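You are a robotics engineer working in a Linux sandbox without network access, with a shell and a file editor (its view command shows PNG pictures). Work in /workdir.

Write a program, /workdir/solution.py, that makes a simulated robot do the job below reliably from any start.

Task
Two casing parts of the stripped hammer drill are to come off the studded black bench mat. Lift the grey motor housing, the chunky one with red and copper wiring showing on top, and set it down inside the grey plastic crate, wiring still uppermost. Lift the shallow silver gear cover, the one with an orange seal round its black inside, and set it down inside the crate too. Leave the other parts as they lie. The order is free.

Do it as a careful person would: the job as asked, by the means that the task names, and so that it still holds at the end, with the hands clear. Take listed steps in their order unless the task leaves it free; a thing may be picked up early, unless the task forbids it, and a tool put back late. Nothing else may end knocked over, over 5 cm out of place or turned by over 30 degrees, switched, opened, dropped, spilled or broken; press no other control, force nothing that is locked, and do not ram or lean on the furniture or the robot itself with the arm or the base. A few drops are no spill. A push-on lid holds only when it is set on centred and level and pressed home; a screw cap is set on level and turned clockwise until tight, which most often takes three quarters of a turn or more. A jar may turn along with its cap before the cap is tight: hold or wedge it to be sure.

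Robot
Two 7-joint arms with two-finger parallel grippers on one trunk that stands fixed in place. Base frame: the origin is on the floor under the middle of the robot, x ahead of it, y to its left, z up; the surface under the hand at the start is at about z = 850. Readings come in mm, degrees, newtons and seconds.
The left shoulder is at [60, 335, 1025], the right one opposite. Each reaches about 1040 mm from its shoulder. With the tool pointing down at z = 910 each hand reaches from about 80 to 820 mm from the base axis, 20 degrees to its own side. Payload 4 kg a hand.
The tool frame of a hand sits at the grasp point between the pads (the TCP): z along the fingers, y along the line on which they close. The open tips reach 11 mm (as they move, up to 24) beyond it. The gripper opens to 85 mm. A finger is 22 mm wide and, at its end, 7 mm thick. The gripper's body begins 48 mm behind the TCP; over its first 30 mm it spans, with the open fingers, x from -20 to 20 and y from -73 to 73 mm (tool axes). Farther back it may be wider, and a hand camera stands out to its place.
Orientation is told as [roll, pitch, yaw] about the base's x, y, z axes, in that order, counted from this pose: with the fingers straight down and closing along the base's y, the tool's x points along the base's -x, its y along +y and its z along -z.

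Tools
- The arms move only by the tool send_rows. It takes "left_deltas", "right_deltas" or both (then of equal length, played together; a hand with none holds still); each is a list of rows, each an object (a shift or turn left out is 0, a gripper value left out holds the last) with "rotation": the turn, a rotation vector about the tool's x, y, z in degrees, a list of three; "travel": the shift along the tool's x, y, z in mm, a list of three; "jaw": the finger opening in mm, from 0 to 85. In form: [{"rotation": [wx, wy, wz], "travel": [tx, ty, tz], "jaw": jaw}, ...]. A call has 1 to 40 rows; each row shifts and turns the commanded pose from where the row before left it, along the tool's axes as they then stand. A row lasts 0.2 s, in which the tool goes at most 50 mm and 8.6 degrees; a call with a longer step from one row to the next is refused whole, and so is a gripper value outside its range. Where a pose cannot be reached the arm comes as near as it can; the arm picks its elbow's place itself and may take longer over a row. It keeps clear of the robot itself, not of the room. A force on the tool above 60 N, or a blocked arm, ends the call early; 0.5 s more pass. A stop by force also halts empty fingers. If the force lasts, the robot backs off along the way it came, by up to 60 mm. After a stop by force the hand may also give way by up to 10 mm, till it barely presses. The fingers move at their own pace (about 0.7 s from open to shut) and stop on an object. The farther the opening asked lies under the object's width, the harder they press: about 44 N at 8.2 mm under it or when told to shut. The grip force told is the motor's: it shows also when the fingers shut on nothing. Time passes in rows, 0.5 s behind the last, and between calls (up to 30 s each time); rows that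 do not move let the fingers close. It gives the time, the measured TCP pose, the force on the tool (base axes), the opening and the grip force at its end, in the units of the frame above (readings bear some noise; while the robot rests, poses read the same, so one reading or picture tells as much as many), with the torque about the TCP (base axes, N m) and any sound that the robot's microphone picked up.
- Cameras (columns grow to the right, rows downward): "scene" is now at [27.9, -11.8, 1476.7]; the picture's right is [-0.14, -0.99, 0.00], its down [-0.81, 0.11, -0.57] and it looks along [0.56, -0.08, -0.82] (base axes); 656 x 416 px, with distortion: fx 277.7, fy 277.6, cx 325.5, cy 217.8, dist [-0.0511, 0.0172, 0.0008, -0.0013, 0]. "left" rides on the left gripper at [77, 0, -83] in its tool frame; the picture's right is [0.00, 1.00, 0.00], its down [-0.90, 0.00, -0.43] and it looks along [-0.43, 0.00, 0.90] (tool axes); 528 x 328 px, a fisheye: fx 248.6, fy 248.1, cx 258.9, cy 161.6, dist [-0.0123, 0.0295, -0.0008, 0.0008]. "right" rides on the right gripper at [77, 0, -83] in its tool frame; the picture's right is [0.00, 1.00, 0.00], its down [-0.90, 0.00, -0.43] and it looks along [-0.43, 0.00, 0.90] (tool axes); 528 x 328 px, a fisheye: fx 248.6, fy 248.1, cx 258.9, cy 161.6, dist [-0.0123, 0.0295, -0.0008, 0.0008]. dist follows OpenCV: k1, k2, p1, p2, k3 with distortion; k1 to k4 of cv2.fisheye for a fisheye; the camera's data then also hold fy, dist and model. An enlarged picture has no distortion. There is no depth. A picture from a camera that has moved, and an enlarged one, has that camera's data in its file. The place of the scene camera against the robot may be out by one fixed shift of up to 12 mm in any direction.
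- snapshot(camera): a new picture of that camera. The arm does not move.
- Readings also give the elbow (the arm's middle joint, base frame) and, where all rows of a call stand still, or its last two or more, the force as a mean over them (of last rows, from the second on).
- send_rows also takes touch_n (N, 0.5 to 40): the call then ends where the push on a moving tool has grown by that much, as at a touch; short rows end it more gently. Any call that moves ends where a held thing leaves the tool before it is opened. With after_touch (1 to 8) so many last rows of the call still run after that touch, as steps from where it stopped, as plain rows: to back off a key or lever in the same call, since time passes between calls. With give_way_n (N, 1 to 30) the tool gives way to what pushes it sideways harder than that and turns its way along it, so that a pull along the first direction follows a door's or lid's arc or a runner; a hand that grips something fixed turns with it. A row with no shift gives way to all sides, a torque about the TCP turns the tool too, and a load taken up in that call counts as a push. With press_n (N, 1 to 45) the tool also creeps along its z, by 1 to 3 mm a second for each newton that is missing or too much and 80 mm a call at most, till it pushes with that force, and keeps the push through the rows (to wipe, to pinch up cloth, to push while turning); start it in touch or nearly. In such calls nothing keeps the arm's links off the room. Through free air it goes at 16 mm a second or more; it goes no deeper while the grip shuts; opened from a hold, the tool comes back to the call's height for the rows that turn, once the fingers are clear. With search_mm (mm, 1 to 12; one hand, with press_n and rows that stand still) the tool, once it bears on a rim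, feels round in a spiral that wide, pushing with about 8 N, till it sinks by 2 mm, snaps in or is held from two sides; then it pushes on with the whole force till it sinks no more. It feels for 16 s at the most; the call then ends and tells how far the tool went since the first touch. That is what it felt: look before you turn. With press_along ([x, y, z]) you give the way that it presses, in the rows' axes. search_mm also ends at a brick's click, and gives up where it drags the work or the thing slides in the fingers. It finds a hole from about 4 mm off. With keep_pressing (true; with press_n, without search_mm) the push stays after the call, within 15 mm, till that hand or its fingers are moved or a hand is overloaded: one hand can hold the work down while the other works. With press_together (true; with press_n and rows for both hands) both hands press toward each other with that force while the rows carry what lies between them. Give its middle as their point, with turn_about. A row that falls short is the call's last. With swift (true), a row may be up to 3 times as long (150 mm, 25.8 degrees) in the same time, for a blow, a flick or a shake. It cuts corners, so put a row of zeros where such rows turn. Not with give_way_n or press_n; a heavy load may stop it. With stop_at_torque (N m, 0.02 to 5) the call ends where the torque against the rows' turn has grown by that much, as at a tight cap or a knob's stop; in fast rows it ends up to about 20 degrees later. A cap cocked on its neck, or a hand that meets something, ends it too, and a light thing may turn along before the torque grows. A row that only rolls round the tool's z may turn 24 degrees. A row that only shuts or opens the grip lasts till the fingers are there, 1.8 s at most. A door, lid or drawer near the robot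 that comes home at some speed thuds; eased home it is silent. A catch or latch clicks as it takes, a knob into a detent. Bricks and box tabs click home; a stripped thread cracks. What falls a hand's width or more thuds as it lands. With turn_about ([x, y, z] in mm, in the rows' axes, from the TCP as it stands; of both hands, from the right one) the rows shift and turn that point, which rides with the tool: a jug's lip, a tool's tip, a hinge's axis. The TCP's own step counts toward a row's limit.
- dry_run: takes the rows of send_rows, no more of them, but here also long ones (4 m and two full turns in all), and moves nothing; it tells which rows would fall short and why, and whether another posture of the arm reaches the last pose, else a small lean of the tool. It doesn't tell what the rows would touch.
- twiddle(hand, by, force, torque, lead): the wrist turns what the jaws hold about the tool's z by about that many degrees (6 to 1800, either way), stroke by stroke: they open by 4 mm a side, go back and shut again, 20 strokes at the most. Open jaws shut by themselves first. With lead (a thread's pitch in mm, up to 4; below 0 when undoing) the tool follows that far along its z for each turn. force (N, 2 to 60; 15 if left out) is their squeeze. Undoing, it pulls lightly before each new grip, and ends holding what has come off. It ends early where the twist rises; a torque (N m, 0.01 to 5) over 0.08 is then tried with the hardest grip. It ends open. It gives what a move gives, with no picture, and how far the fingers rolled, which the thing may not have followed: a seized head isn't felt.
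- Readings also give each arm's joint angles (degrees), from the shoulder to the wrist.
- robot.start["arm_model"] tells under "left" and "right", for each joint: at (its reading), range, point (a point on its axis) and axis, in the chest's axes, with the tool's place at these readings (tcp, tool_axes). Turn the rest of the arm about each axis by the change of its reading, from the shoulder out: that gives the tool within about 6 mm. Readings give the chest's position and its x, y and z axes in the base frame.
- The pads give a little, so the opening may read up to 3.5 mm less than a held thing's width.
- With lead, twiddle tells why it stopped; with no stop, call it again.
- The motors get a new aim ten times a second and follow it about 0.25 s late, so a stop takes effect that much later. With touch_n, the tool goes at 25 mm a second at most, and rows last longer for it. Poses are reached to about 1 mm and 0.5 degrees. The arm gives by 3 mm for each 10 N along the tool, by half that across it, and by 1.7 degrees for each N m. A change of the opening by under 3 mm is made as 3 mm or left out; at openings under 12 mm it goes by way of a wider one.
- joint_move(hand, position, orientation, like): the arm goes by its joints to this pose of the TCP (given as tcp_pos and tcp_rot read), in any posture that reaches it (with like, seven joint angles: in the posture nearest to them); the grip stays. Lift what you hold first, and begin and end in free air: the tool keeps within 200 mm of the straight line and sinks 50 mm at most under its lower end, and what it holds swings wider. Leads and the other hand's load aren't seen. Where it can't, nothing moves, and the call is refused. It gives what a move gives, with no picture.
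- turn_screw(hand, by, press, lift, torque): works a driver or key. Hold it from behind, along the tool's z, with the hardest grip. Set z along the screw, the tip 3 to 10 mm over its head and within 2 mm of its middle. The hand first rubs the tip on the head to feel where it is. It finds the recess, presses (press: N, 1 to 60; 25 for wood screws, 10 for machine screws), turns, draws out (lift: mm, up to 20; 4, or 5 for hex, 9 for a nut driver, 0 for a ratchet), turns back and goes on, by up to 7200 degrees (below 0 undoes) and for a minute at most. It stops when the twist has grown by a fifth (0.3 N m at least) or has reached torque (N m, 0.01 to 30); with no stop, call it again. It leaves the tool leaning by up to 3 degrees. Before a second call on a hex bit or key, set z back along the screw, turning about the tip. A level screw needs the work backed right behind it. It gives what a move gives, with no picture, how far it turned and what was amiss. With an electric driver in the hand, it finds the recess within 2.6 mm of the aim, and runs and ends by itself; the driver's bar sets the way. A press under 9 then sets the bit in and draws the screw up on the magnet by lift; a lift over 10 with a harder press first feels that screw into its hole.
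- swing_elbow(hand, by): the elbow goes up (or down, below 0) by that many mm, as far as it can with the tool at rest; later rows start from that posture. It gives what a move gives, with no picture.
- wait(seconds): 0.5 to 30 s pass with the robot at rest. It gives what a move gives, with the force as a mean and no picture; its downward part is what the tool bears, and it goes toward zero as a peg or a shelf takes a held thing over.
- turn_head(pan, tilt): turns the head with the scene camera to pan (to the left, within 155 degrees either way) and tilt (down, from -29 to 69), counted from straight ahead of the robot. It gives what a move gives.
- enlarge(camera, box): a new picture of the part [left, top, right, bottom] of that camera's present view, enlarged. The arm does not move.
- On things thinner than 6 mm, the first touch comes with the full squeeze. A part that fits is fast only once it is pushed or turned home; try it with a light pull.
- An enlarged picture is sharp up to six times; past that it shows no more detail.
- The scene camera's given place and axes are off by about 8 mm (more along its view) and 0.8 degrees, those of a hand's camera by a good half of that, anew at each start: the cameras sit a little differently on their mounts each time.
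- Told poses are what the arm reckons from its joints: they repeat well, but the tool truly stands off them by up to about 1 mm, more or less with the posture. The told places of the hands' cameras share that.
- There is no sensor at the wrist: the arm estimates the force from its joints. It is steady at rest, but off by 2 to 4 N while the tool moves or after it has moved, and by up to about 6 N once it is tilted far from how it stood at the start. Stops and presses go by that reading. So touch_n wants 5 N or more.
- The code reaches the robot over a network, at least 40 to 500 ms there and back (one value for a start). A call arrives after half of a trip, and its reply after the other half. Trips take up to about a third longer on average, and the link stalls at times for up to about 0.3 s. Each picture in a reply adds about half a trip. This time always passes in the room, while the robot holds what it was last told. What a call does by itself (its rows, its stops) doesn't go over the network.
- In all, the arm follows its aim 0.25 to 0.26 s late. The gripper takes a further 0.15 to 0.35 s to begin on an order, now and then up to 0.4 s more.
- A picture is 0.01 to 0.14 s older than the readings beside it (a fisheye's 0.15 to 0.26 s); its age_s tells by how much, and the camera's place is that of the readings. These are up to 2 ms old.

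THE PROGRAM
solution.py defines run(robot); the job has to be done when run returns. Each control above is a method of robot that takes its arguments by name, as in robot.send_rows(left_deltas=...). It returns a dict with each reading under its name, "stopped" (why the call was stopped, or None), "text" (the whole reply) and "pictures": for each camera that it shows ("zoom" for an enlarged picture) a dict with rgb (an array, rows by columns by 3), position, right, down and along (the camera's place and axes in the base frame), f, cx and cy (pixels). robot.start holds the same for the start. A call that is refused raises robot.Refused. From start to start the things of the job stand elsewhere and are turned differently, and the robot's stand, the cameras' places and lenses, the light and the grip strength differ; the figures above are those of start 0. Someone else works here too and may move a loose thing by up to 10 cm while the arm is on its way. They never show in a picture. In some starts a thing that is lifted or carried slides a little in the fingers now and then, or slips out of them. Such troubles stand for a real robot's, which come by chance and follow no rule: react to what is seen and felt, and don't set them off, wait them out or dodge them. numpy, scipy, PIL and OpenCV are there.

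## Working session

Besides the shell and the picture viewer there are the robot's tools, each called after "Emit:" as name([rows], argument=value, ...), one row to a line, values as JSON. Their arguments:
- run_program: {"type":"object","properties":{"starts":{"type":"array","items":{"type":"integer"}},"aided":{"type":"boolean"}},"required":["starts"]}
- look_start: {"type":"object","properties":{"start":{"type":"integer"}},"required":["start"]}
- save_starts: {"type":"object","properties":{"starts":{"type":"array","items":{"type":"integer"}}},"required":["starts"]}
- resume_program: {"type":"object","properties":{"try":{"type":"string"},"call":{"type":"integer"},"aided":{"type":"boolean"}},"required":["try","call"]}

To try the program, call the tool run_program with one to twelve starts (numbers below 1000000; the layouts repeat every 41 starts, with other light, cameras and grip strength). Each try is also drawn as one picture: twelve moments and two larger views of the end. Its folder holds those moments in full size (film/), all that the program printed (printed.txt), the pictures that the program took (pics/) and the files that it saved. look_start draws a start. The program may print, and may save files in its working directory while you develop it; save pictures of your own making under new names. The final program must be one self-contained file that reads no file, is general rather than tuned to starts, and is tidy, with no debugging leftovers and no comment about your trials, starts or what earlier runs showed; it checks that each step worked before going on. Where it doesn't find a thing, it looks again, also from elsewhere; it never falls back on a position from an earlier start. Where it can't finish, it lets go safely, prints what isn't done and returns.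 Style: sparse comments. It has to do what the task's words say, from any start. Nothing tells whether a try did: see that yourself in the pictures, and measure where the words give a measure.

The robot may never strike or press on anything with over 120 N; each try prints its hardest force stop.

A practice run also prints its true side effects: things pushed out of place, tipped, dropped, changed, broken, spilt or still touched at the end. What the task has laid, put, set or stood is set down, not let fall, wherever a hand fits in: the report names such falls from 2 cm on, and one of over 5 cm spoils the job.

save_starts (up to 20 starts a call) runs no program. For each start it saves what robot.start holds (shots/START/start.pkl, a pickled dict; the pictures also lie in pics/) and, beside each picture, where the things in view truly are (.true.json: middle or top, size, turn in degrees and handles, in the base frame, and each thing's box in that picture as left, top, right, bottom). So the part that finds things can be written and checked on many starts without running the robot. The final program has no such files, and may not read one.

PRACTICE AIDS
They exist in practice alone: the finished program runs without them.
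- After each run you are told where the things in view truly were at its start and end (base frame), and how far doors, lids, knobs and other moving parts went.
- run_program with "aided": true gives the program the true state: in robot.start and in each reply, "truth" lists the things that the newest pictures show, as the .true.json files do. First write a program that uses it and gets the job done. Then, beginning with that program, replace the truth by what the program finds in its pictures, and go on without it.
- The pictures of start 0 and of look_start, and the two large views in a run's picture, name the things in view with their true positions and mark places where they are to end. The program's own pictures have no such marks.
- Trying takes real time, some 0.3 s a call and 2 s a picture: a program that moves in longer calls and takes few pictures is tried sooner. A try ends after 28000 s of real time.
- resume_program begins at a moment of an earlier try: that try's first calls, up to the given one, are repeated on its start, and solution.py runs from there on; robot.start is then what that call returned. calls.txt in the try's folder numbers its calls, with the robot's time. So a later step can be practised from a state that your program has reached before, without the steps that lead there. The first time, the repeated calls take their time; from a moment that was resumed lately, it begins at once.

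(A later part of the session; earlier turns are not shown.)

```bash
cd /workdir && ls && cat mk.sh && wc -l src/*.py && cat src/e_rig.py
```

```text
cams.pkl
e40.py
e41.py
e42.py
e43.py
ed.py
hl.py
hm.pkl
lg.py
lib.py
m.py
mk.sh
mont.py
mt.pkl
pics
pm.py
probe.pkl
pv.py
recon.py
res.py
runs
shots
showhm.py
solution.py
src
src_v1
src_v2
start0
sweep.py
t1.py
t10.py
t11.py
t12.py
t13.py
t14.py
t15.py
t16.py
t2.py
t20.py
t21.py
t22.py
t23.py
t24.py
t25.py
t3.py
t4.py
t5.py
t6.py
t7.py
t8.py
t9.py
unused.py
v
views.pkl
vt.py
cd /workdir/src; cat a_head.py c_see.py b_arm.py d_plan.py e_rig.py > ../m.py
if [ "$1" = final ]; then cp ../m.py ../solution.py; else cat ../m.py f_dbg.py > ../solution.py; fi
  115 src/a_head.py
  127 src/b_arm.py
  301 src/c_see.py
  247 src/d_plan.py
  554 src/e_rig.py
   49 src/f_dbg.py
   23 src/f_exp.py
 1416 total


# ---------------------------------------------------------------- moving

class Rig:
    """The robot's controls, in terms of poses."""

    def __init__(self, robot):
        self.robot = robot
        self.now = dict(robot.start)
        self.arms = {hand: Arm(robot.start, hand) for hand in OUTWARD}
        self.camera_offsets = {}

    def call(self, control, **arguments):
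        try:
            reply = getattr(self.robot, control)(**arguments)
        except self.robot.Refused as why:
            raise Trouble(f"{control} was refused: {why}") from None
        self.now.update(reply)
        return reply

    def tool(self, hand):
        axes = Rotation.from_euler("xyz", self.now[f"{hand}_tcp_rot"], degrees=True).as_matrix()
        return Pose(np.array(self.now[f"{hand}_tcp_pos"]), axes @ FINGERS_DOWN)

    def joints(self, hand):
        return np.array(self.now[f"{hand}_joint angles"])

    def opening(self, hand):
        return self.now[f"{hand}_grip_width"]

    def view(self, camera):
        picture = self.call("snapshot", camera=camera)["pictures"][camera]
        if camera == "scene":
            return View(picture)
        return View(picture, self.camera_offsets.get(camera, (0, 0, 0)), self.tool(camera), self.opening(camera))

    def try_line(self, hand, *goals, step=20.0, **options):
        """Straight moves through the goals; gives the reason of an early stop, or None."""
        rows, at = [], self.tool(hand)
        for goal in goals:
            shift = goal.pos - at.pos
            turn = Rotation.from_matrix(at.axes.T @ goal.axes).as_rotvec(degrees=True)
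            count = int(max(np.linalg.norm(shift) / step, np.linalg.norm(turn) / 8)) + 1
            for i in range(count):
                axes = at.axes @ rot_vec(turn * i / count)
                rows.append({"travel": (shift @ axes / count).tolist(), "rotation": (turn / count).tolist()})
            at = goal
        for i in range(0, len(rows), 40):
            stopped = self.call("send_rows", **{f"{hand}_deltas": rows[i:i + 40]}, **options)["stopped"]
            if stopped:
                return stopped
        return None

    def line(self, hand, *goals, step=20.0):
        stopped = self.try_line(hand, *goals, step=step)
        if stopped or apart(self.tool(hand), goals[-1], 100) > 15:
            raise Trouble(stopped or "the arm fell short")

    def rise(self, hand):
        """Raise the hand to where it is clear of all that stands on the bench."""
        tool = self.tool(hand)
        self.try_line(hand, within_reach(self.arms[hand], tool.shifted(max(1200 - tool.pos[2], 1) * UP), 20), step=40)

    def jaws(self, hand, opening):
        self.call("send_rows", **{f"{hand}_deltas": [{"jaw": float(opening)}]})

    def swing(self, hand, joints):
        tool = self.arms[hand].forward(joints)[2]
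        angles = Rotation.from_matrix(tool.axes @ FINGERS_DOWN).as_euler("xyz", degrees=True)
        stopped = self.call("joint_move", hand=hand, position=tool.pos.tolist(),
                            orientation=angles.tolist(), like=joints.tolist())["stopped"]
        if stopped:
            raise Trouble(stopped)

    def stance(self, hand, outward, radius, height, tilt):
        """A tool pose given round the shoulder."""
        azimuth = float(outward * OUTWARD[hand])
        return Pose(self.arms[hand].shoulder + rot_z(azimuth) @ [radius, 0, height], leaning(azimuth, tilt))


# ---------------------------------------------------------------- the job

PARKED, READY, NEAR = (62, 480, 190, 15.0), (-15, 450, 200, 15.0), (-40, 350, 200, 22.0)
LOOKOUTS = [(-15, 620, 95, 50.0), (-35, 600, 95, 45.0), NEAR, (0, 560, 120, 45.0)]
PARTS = (COVER, HOUSING)


class Hold:
    """A part taken with the tool at home: as it was gripped (level), and as it hangs now."""

    def __init__(self, part, pick, home, pose):
        self.part, self.grip, self.pull, self.home = part, pick.grip, pick.pull, home
        self.level = home.inverse().then(pose)
        self.hanging = self.level.then(part.hang)

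    @property
    def load(self):
        return np.vstack([pose.carry(self.part.hull) for pose in (self.level, self.hanging)])


class Job:
    def __init__(self, robot):
        self.rig = Rig(robot)
        self.hand = self.hold = self.crate = self.crate_from_head = self.bench = None
        self.last_seen, self.misses, self.depths = {}, [], []

    @property
    def arm(self):
        return self.rig.arms[self.hand]

    @property
    def tool(self):
        return self.rig.tool(self.hand)

    def other_outline(self, part):
        other = HOUSING if part is COVER else COVER
        return self.last_seen[other.name].carry(other.hull) if other.name in self.last_seen else None

    def relief(self, part):
        other = self.other_outline(part)
        return self.bench if other is None else self.bench.including(other)

    def in_crate(self, pose):
        return depth_in_crate(self.crate, pose.pos) > 0

    def resting(self, pose):
        return on_mat(pose).shifted(CRATE_FLOOR * self.in_crate(pose) * UP)

    def note(self, part, pose):
        self.last_seen[part.name] = self.resting(pose)
        return self.last_seen[part.name]

    # ---- getting about

    def use(self, hand):
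        """Park the arm in use and bring this one, if any, round to the front."""
        rig = self.rig
        if hand == self.hand:
            return
        if self.hand:
            self.travel(rig.stance(self.hand, *READY))
            rig.swing(self.hand, self.arm.inverse(rig.stance(self.hand, *PARKED)))
        self.hand = hand
        if hand:
            rig.swing(hand, self.arm.inverse(rig.stance(hand, *READY)))

    def travel(self, goal, swivel=None):
        """Bring the empty hand to the goal, by way of the ready stance if there is no direct way."""
        def go(tool, elbow):
            stops = plan_travel(self.arm, rig.joints(self.hand), tool, elbow, self.crate, rig.opening(self.hand))
            for joints in stops or []:
                rig.swing(self.hand, joints)
            return stops

        rig, ready = self.rig, self.rig.stance(self.hand, *READY)
        if swivel is None:
            swivel = self.arm.best_posture([goal], self.crate)[0]
        if go(goal, swivel):
            return
        if not go(ready, 0.0):
            rig.rise(self.hand)
            rig.swing(self.hand, self.arm.inverse(ready))
        if not go(goal, swivel):
            raise Trouble("there is no clear way for the arm")

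    def glide(self, goals):
        """Move through the goals. The elbow sinks as the hand turns, so raise it before it comes too low."""
        rig, arm, leg = self.rig, self.arm, []
        joints = rig.joints(self.hand)
        for goal in goals:
            joints = arm.follow(joints, goal)
            if arm.room(joints, self.crate) < min(20, arm.room(arm.inverse(goal), self.crate) - 4):
                if leg:
                    rig.line(self.hand, *leg, step=36)
                rig.call("swing_elbow", hand=self.hand, by=300)
                joints, leg = arm.follow(rig.joints(self.hand), goal), []
            leg.append(goal)
        rig.line(self.hand, *leg, step=36)

    def withdraw(self):
        """Raise the empty hand clear of the part, the clutter and the crate's walls."""
        tool = self.tool
        height = np.clip(tool.pos[2] + 30, CLUTTER_Z + 25, CLUTTER_Z + 70)
        if crate_gap(self.crate, tool.pos) < 30:
            height = RIM_Z + 50
        if tool.pos[2] < height:
            self.rig.line(self.hand, within_reach(self.arm, tool.shifted(28 * UP), 2),
                          within_reach(self.arm, tool.shifted(max(height - tool.pos[2], 40) * UP), 20))

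    # ---- looking

    def survey(self):
        """Find the crate and the parts, and measure what else lies on the bench."""
        rig = self.rig
        for hand, arm in rig.arms.items():
            rig.rise(hand)
            rig.swing(hand, arm.inverse(rig.stance(hand, *PARKED)))
        for pan, tilt in ((-8, 52), (-30, 56), (20, 56), (-15, 62)):
            rig.call("turn_head", pan=pan, tilt=tilt)
            self.crate_from_head = recognise(CRATE_MODEL, rig.view("scene"), np.array([500, 0, MAT_Z]), 560)
            if self.crate_from_head is not None:
                break
        else:
            raise Trouble("the crate was not found")
        self.crate, points = on_mat(self.crate_from_head), []
        for hand, part in (("left", HOUSING), ("right", COVER)):
            self.use(hand)
            points += [self.scan(stance) for stance in (READY, NEAR, LOOKOUTS[0])]
            self.look_for(part, rig.view(hand))
        self.crate = on_mat(recognise(CRATE_MODEL, self.view_crate(), self.crate.pos, 130) or self.crate)
        outlines = [self.last_seen[part.name].carry(part.hull) for part in PARTS if part.name in self.last_seen]
        outlines.append(self.crate.carry(prism(0, *box(0, 0, *CRATE_OUTER))))
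        self.bench = Relief.measured(np.vstack(points), outlines)

    def scan(self, stance):
        tool, views = self.rig.stance(self.hand, *stance), []
        sideways = tool.axes[:, 1] * OUTWARD[self.hand] - [0.3, 0, 0]
        self.travel(tool.shifted(75 * sideways))
        for offset in (75, 25, 0):
            self.rig.line(self.hand, tool.shifted(offset * sideways), step=30)
            views.insert(0, self.rig.view(self.hand))
        return surface(views)

    def view_down_on(self, place):
        azimuth = bearing(place - self.arm.shoulder)
        self.travel(within_reach(self.arm, Pose(place + rot_z(azimuth) @ [20, 0, 370], leaning(azimuth, 20.0)), 30))
        return self.rig.view(self.hand)

    def view_crate(self):
        self.use("left" if self.crate.pos[1] > 0 else "right")
        return self.view_down_on(self.crate.pos)

    def crate_has_moved(self):
        """Look at the crate again, and follow it if it has been moved."""
        view, before = self.rig.view("scene"), self.crate_from_head
        kept, now = refine(CRATE_MODEL, view, before, RESTING)
        if kept < 0.6:
            match, pose = max((refine(CRATE_MODEL, view, guess, RESTING)
                               for guess in search(CRATE_MODEL, view, before.pos, 130)), key=lambda fit: fit[0])
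            if match > kept + 0.1:
                kept, now = match, pose
        now = Pose(now.pos, rot_z(before.yaw + wrap(2 * (now.yaw - before.yaw)) / 2))
        if kept < 0.4 or apart(before, now, 200) < 10:
            return False
        change = now.then(before.inverse())
        self.last_seen = {name: change.then(pose) if self.in_crate(pose) else pose
                          for name, pose in self.last_seen.items()}
        self.crate, self.crate_from_head = on_mat(change.then(self.crate)), now
        return True

    def see(self, part):
        """The part's pose near where it was last seen, by the hand's camera as it stands, or None."""
        expected = self.last_seen[part.name]
        pose = recognise(part.model, self.rig.view(self.hand), self.resting(expected).pos, 140, expected)
        if pose is not None:
            raised = pose.pos[2] - self.note(part, pose).pos[2]
            if pose.tilt > 3 or (raised > 4 and self.hand in self.rig.camera_offsets):  # it lies on something
                self.last_seen[part.name] = pose
        return pose

    def look_for(self, part, view):
        """Whether the part shows anywhere in this view."""
        ahead = view.eye.pos + view.eye.axes[:, 2] * (MAT_Z - view.eye.pos[2]) / view.eye.axes[2, 2]
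        pose = recognise(part.model, view, ahead, 330)
        return pose is not None and self.note(part, pose)

    def find(self, part):
        """Where the part stands: look where it was last seen, then in the crate and all over the bench."""
        if part.name in self.last_seen and (
                self.see(part) or self.look_for(part, self.view_down_on(self.last_seen[part.name].pos))):
            return self.last_seen[part.name]
        if self.look_for(part, self.view_crate()):
            return self.last_seen[part.name]
        for hand in sorted(OUTWARD, key=lambda hand: hand != self.hand):
            self.use(hand)
            for lookout in LOOKOUTS:
                self.travel(self.rig.stance(hand, *lookout))
                if self.look_for(part, self.rig.view(hand)):
                    return self.last_seen[part.name]
        self.last_seen.pop(part.name, None)
        raise Hopeless(f"the {part.name} is nowhere to be seen upright")

    def calibrate(self, part):
        """Find the hand camera's true place from three looks at the part with the wrist rolled."""
        rig, hover = self.rig, self.tool
        rows, sums = [], []
        for roll in (-45.0, 45.0, 0.0):
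            rig.try_line(self.hand, Pose(hover.pos, hover.axes @ rot_z(roll)))
            view, expected = rig.view(self.hand), self.last_seen[part.name]
            pose = recognise(part.model, view, expected.pos, 140, expected)
            if pose is not None:
                self.note(part, pose)
                rows.append(np.hstack([-view.eye.axes, np.eye(3)[:, :2]]))
                sums.append(pose.pos - MAT_Z * UP)
        if len(rows) == 3:
            rows, sums = np.vstack(rows), np.concatenate(sums)
            solved = np.linalg.lstsq(rows, sums, rcond=None)[0]
            if abs(rows @ solved - sums).max() < 2:
                rig.camera_offsets[self.hand] = solved[:3]

    # ---- where to put a part

    def ways(self, arm, hold, tool):
        if apart(tool, hold.home, 0) < 5:
            tool = drawn_back(tool, hold.pull)
        return Ways(arm, hold, tool, self.crate, self.relief(hold.part))

    def room_in_crate(self, part, outlines):
        other = self.other_outline(part)
        shared = other is not None and depth_in_crate(self.crate, other.mean(0)) > 0
        return crate_room(self.crate, outlines, other if shared else None)

    def spot_in_crate(self, ways):
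        hold = ways.hold
        rests = self.crate.then(rests_at(lattice(range(-120, 121, 10), range(-70, 71, 10), range(0, 360, 10)),
                                         CRATE_FLOOR))
        room = self.room_in_crate(hold.part, rests.then(hold.level.inverse()).carry(hold.load))
        other = self.other_outline(hold.part)
        return ways.best_spot(rests, room, 0 if other is None else -0.15 * abs(rests.pos - other[0])[:, 1])

    def spot_on_mat(self, ways, urge):
        """A bare place where the part can be taken anew; urge draws it toward the crate."""
        rests = rests_at(lattice(range(290, 900, 20), range(-500, 450, 20), range(0, 360, 15)), MAT_Z)
        room = np.minimum(ways.relief.bare_radius(rests.pos), crate_gap(self.crate, rests.pos) - 25) - 90
        return ways.best_spot(rests, room, urge * np.linalg.norm(rests.pos - self.crate.pos, axis=1))

    def next_spot(self, ways):
        """The place in the crate, or one on the way there if a new grip from there will do better."""
        hold, spot = ways.hold, self.spot_in_crate(ways)
        if spot.margin < 22 or (hold.part is HOUSING and 180 - hold.home.tilt > 31):
            halfway = self.spot_on_mat(ways, 1.0)
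            if halfway.risk < spot.risk and apart(halfway.rest, hold.home.then(hold.level), 100) > 150:
                return halfway._replace(risk=halfway.risk + 330)
        return spot

    def nearest_spot(self, ways):
        home = self.resting(drawn_back(ways.hold.home, ways.hold.pull).then(ways.hold.level))
        spot = self.spot_on_mat(ways, 0.1)
        return spot if spot.risk < 3 * ways.risk(home) else Spot(home, 0, 0)

    # ---- taking a part

    def choose_pick(self, part, pose):
        """The pick that is easiest to make and then to bring into the crate."""
        def worth(pick):
            grip = pick.grip._replace(skew=0)
            hold = Hold(part, pick, pose.then(grip_pose(grip, pick.tilt, grip.width, grip.floor)), pose)
            spot = self.next_spot(self.ways(pick.arm, hold, hold.home))
            return pick.score + min(spot.margin, 25) - 0.2 * min(spot.risk, 2000) + 8 * (pick.arm is self.arm)

        picks = [plan_pick(arm, part, pose, self.crate, self.relief(part), self.misses)
                 for arm in self.rig.arms.values()]
        picks = [pick for pick in picks if pick]
        if not picks:
            raise Hopeless(f"the {part.name} is out of reach")
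        return max(picks, key=worth) if len(picks) > 1 else picks[0]

    def approach(self, part):
        """Bring the open fingers right over the grip, following the part if it is moved meanwhile."""
        rig = self.rig
        for _ in range(5):
            pose = self.last_seen[part.name]
            pick = self.choose_pick(part, pose)
            grip, hand = pick.grip, pick.arm.name
            over = grip_pose(grip, pick.tilt, grip.opening, grip.floor + 28)
            self.use(hand)
            self.travel(backed_off(pose.then(over), 85), pick.swivel)
            rig.jaws(hand, grip.opening)
            if hand not in rig.camera_offsets:
                self.calibrate(part)
            for close in (False, True, True):
                if self.see(part) is None:
                    break
                before, pose = pose, self.last_seen[part.name]
                if hand not in rig.camera_offsets or apart(before, pose, 70) > (8 if close else 25):
                    break
                if close and apart(pose.then(over), self.tool, 30) < 2.5:
                    return pick, pose
                rig.line(hand, pose.then(over), step=12)
            self.withdraw()
            self.find(part)
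        raise Trouble(f"the hand could not be brought over the {part.name}")

    def grasp(self, part, pick, pose):
        """Feel down to the depth of the grip and shut the fingers there."""
        rig, hand, grip = self.rig, self.hand, pick.grip

        def at(opening, height):
            return pose.then(grip_pose(grip, pick.tilt, opening, height))

        self.misses.append(at(grip.width, grip.floor))
        rig.line(hand, at(grip.opening, grip.floor + 22))
        for _ in range(2):
            rig.try_line(hand, at(grip.opening, grip.floor - 14), step=2, touch_n=6)
            depth = pose.inverse().then(self.tool).carry(finger_corner(grip.opening)[None])[0, 2]
            if depth < grip.floor + 3.5:
                break
        self.depths.append(depth - grip.floor)
        # Three stops at one height show that the whole part stands that much higher.
        if abs(self.depths[-1]) > (14 if len(self.depths) > 2 and np.ptp(self.depths[-3:]) < 4 else 4.5):
            raise Trouble(f"the fingers did not seat on the {part.name}")
        rig.line(hand, at(grip.width, depth + (1.5 if grip.skew else -3)))
        rig.jaws(hand, 0)

    def take(self, part):
        """Grip the part, after turning it on the spot if need be."""
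        rig = self.rig
        for _ in range(5):
            pick, pose = self.approach(part)
            grip = pick.grip
            self.grasp(part, pick, pose)
            if not grip.skew:
                break
            self.note(part, pose.then(turn_about((*grip.middle, 0), grip.skew * UP)))
            rig.jaws(self.hand, grip.width + 12)
            self.withdraw()
            self.find(part)
        else:
            raise Trouble(f"the {part.name} would not turn")
        if abs(rig.opening(self.hand) - grip.width) > 3 or self.see(part) is None:
            raise Trouble(f"the fingers did not shut well on the {part.name}")
        self.hold = Hold(part, pick, self.tool, self.last_seen[part.name])

    def holds(self):
        return (self.hold is not None and self.rig.now[f"{self.hand}_grip_force"] > 8
                and self.rig.opening(self.hand) > 0.4 * self.hold.grip.width)

    def check_hold(self):
        """See how the part hangs now; gives how far it has sunk in the fingers."""
        hold, view = self.hold, self.rig.view(self.hand)
        if not self.holds():
            raise Trouble(f"the {hold.part.name} slipped out of the fingers")
        match, pose = refine(hold.part.model, view, view.tool.then(hold.hanging), FREE)
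        hanging = view.tool.inverse().then(pose)
        if match > 0.6 * hold.part.model.least_match and apart(hanging, hold.level, 0) < 45:
            hold.hanging = hanging
        pinched = np.array([[*hold.grip.middle, hold.grip.floor + 5]])
        return (view.tool.then(hold.level).carry(pinched) - view.tool.then(hold.hanging).carry(pinched))[0, 2]

    # ---- carrying it and putting it down

    def carry(self, ways, spot, fussy):
        """Carry the part to above the spot, with looks at hold and crate on the way; tells if it got there."""
        rig, hold, route = self.rig, self.hold, ways.route(spot.rest)
        if apart(self.tool, hold.home, 0) < 5:
            rig.line(self.hand, drawn_back(hold.home.shifted(8 * UP), hold.pull - hold.part.swing),
                     within_reach(self.arm, drawn_back(hold.home.shifted(35 * UP), hold.pull), 2), step=12)
        outside = crate_gap(self.crate, route.carry(hold.part.hull)).min(-1) > 12
        brink, last, done = max(np.argmin(np.append(outside, False)) - 1, 0), len(outside) - 1, 0
        for stop in sorted({0, *range(brink, 3, -9), last}):
            self.glide(ways.tools(route)[done:stop + 1])
            done, loose = stop + 1, self.check_hold() > 4.5
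            if self.in_crate(spot.rest) and stop >= brink and self.crate_has_moved():
                return False
            if loose and fussy and stop < last:
                raise Trouble(f"the {hold.part.name} has slid in the fingers")
        return True

    def set_down(self, rest):
        """Lower the part till the surface bears it, and let go."""
        rig, hand, hold = self.rig, self.hand, self.hold
        tool = rest.then(hold.level.inverse())
        drop = rest.pos[2] - tool.carry(hold.load)[:, 2].min()
        rig.line(hand, within_reach(self.arm, tool.shifted((drop + 30) * UP), 2))
        for _ in range(2):
            rig.try_line(hand, tool, tool.shifted(-20 * UP), step=4, touch_n=hold.part.weight + 5)
            if not self.holds():
                raise Trouble(f"the {hold.part.name} slipped out of the fingers")
            if self.tool.pos[2] < tool.pos[2] + 12:
                break
            self.check_hold()
            if self.tool.carry(hold.load)[:, 2].min() < rest.pos[2] + 10:
                break
            rig.line(hand, self.tool.shifted(10 * UP))
        else:
            raise Trouble(f"something is in the way of the {hold.part.name}")
        self.release()

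    def release(self):
        opening = max(self.rig.opening(self.hand) + 10, 22)
        if self.hold is not None:
            self.note(self.hold.part, self.tool.then(self.hold.level))
            opening, self.hold = self.hold.grip.opening, None
        self.rig.jaws(self.hand, min(opening, 85))
        self.withdraw()

    def deliver(self, fussy):
        part = self.hold.part
        for _ in range(3):
            ways = self.ways(self.arm, self.hold, self.tool)
            spot = self.next_spot(ways)
            if spot is NO_SPOT:
                raise Trouble(f"this grip finds no room for the {part.name} in the crate")
            self.misses = []
            if self.carry(ways, spot, fussy):
                return self.set_down(spot.rest)
        raise Trouble("the crate keeps moving")

    def let_go(self):
        """After trouble: set down what is still held, and get the hand clear."""
        try:
            if self.holds() and apart(self.tool, self.hold.home, 0) > 5:
                ways = self.ways(self.arm, self.hold, self.tool)
                spot = self.nearest_spot(ways)
                self.carry(ways, spot, False)
                return self.set_down(spot.rest)
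        except Trouble as why:
            print(why)
            if self.holds():
                self.rig.try_line(self.hand, self.tool.shifted(-260 * UP), step=4, touch_n=self.hold.part.weight + 5)
        self.release()

    def move_to_crate(self, part):
        """Keep at it till the part has been set down in the crate; one that fell in is taken up again."""
        was_set_down = False
        for attempt in range(16):
            try:
                if (attempt or part.name not in self.last_seen) and self.in_crate(self.find(part)) and was_set_down:
                    return
                was_set_down = False
                self.take(part)
                self.deliver(fussy=attempt < 9)
                was_set_down = True
            except Trouble as why:
                print(f"{part.name}: {why}")
                self.let_go()

    def not_in_crate(self):
        view, floor = self.view_crate(), self.crate.pos + CRATE_FLOOR * UP
        poses = [recognise(part.model, view, floor, 200, self.last_seen.get(part.name)) for part in PARTS]
        return [part for part, pose in zip(PARTS, poses) if pose is None or not self.in_crate(pose)]


def run(robot):
    job, undone = Job(robot), PARTS
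    try:
        job.survey()
        for _ in range(2):
            for part in undone:
                try:
                    job.move_to_crate(part)
                except Hopeless as why:
                    print(why)
            undone = job.not_in_crate()
            if not undone:
                break
        job.use(None)
    except Trouble as why:
        print(why)
    for part in undone:
        print(f"Not done: the {part.name} was not seen standing in the crate.")
    if not undone:
        print("The gear cover and the motor housing stand in the crate.")
```

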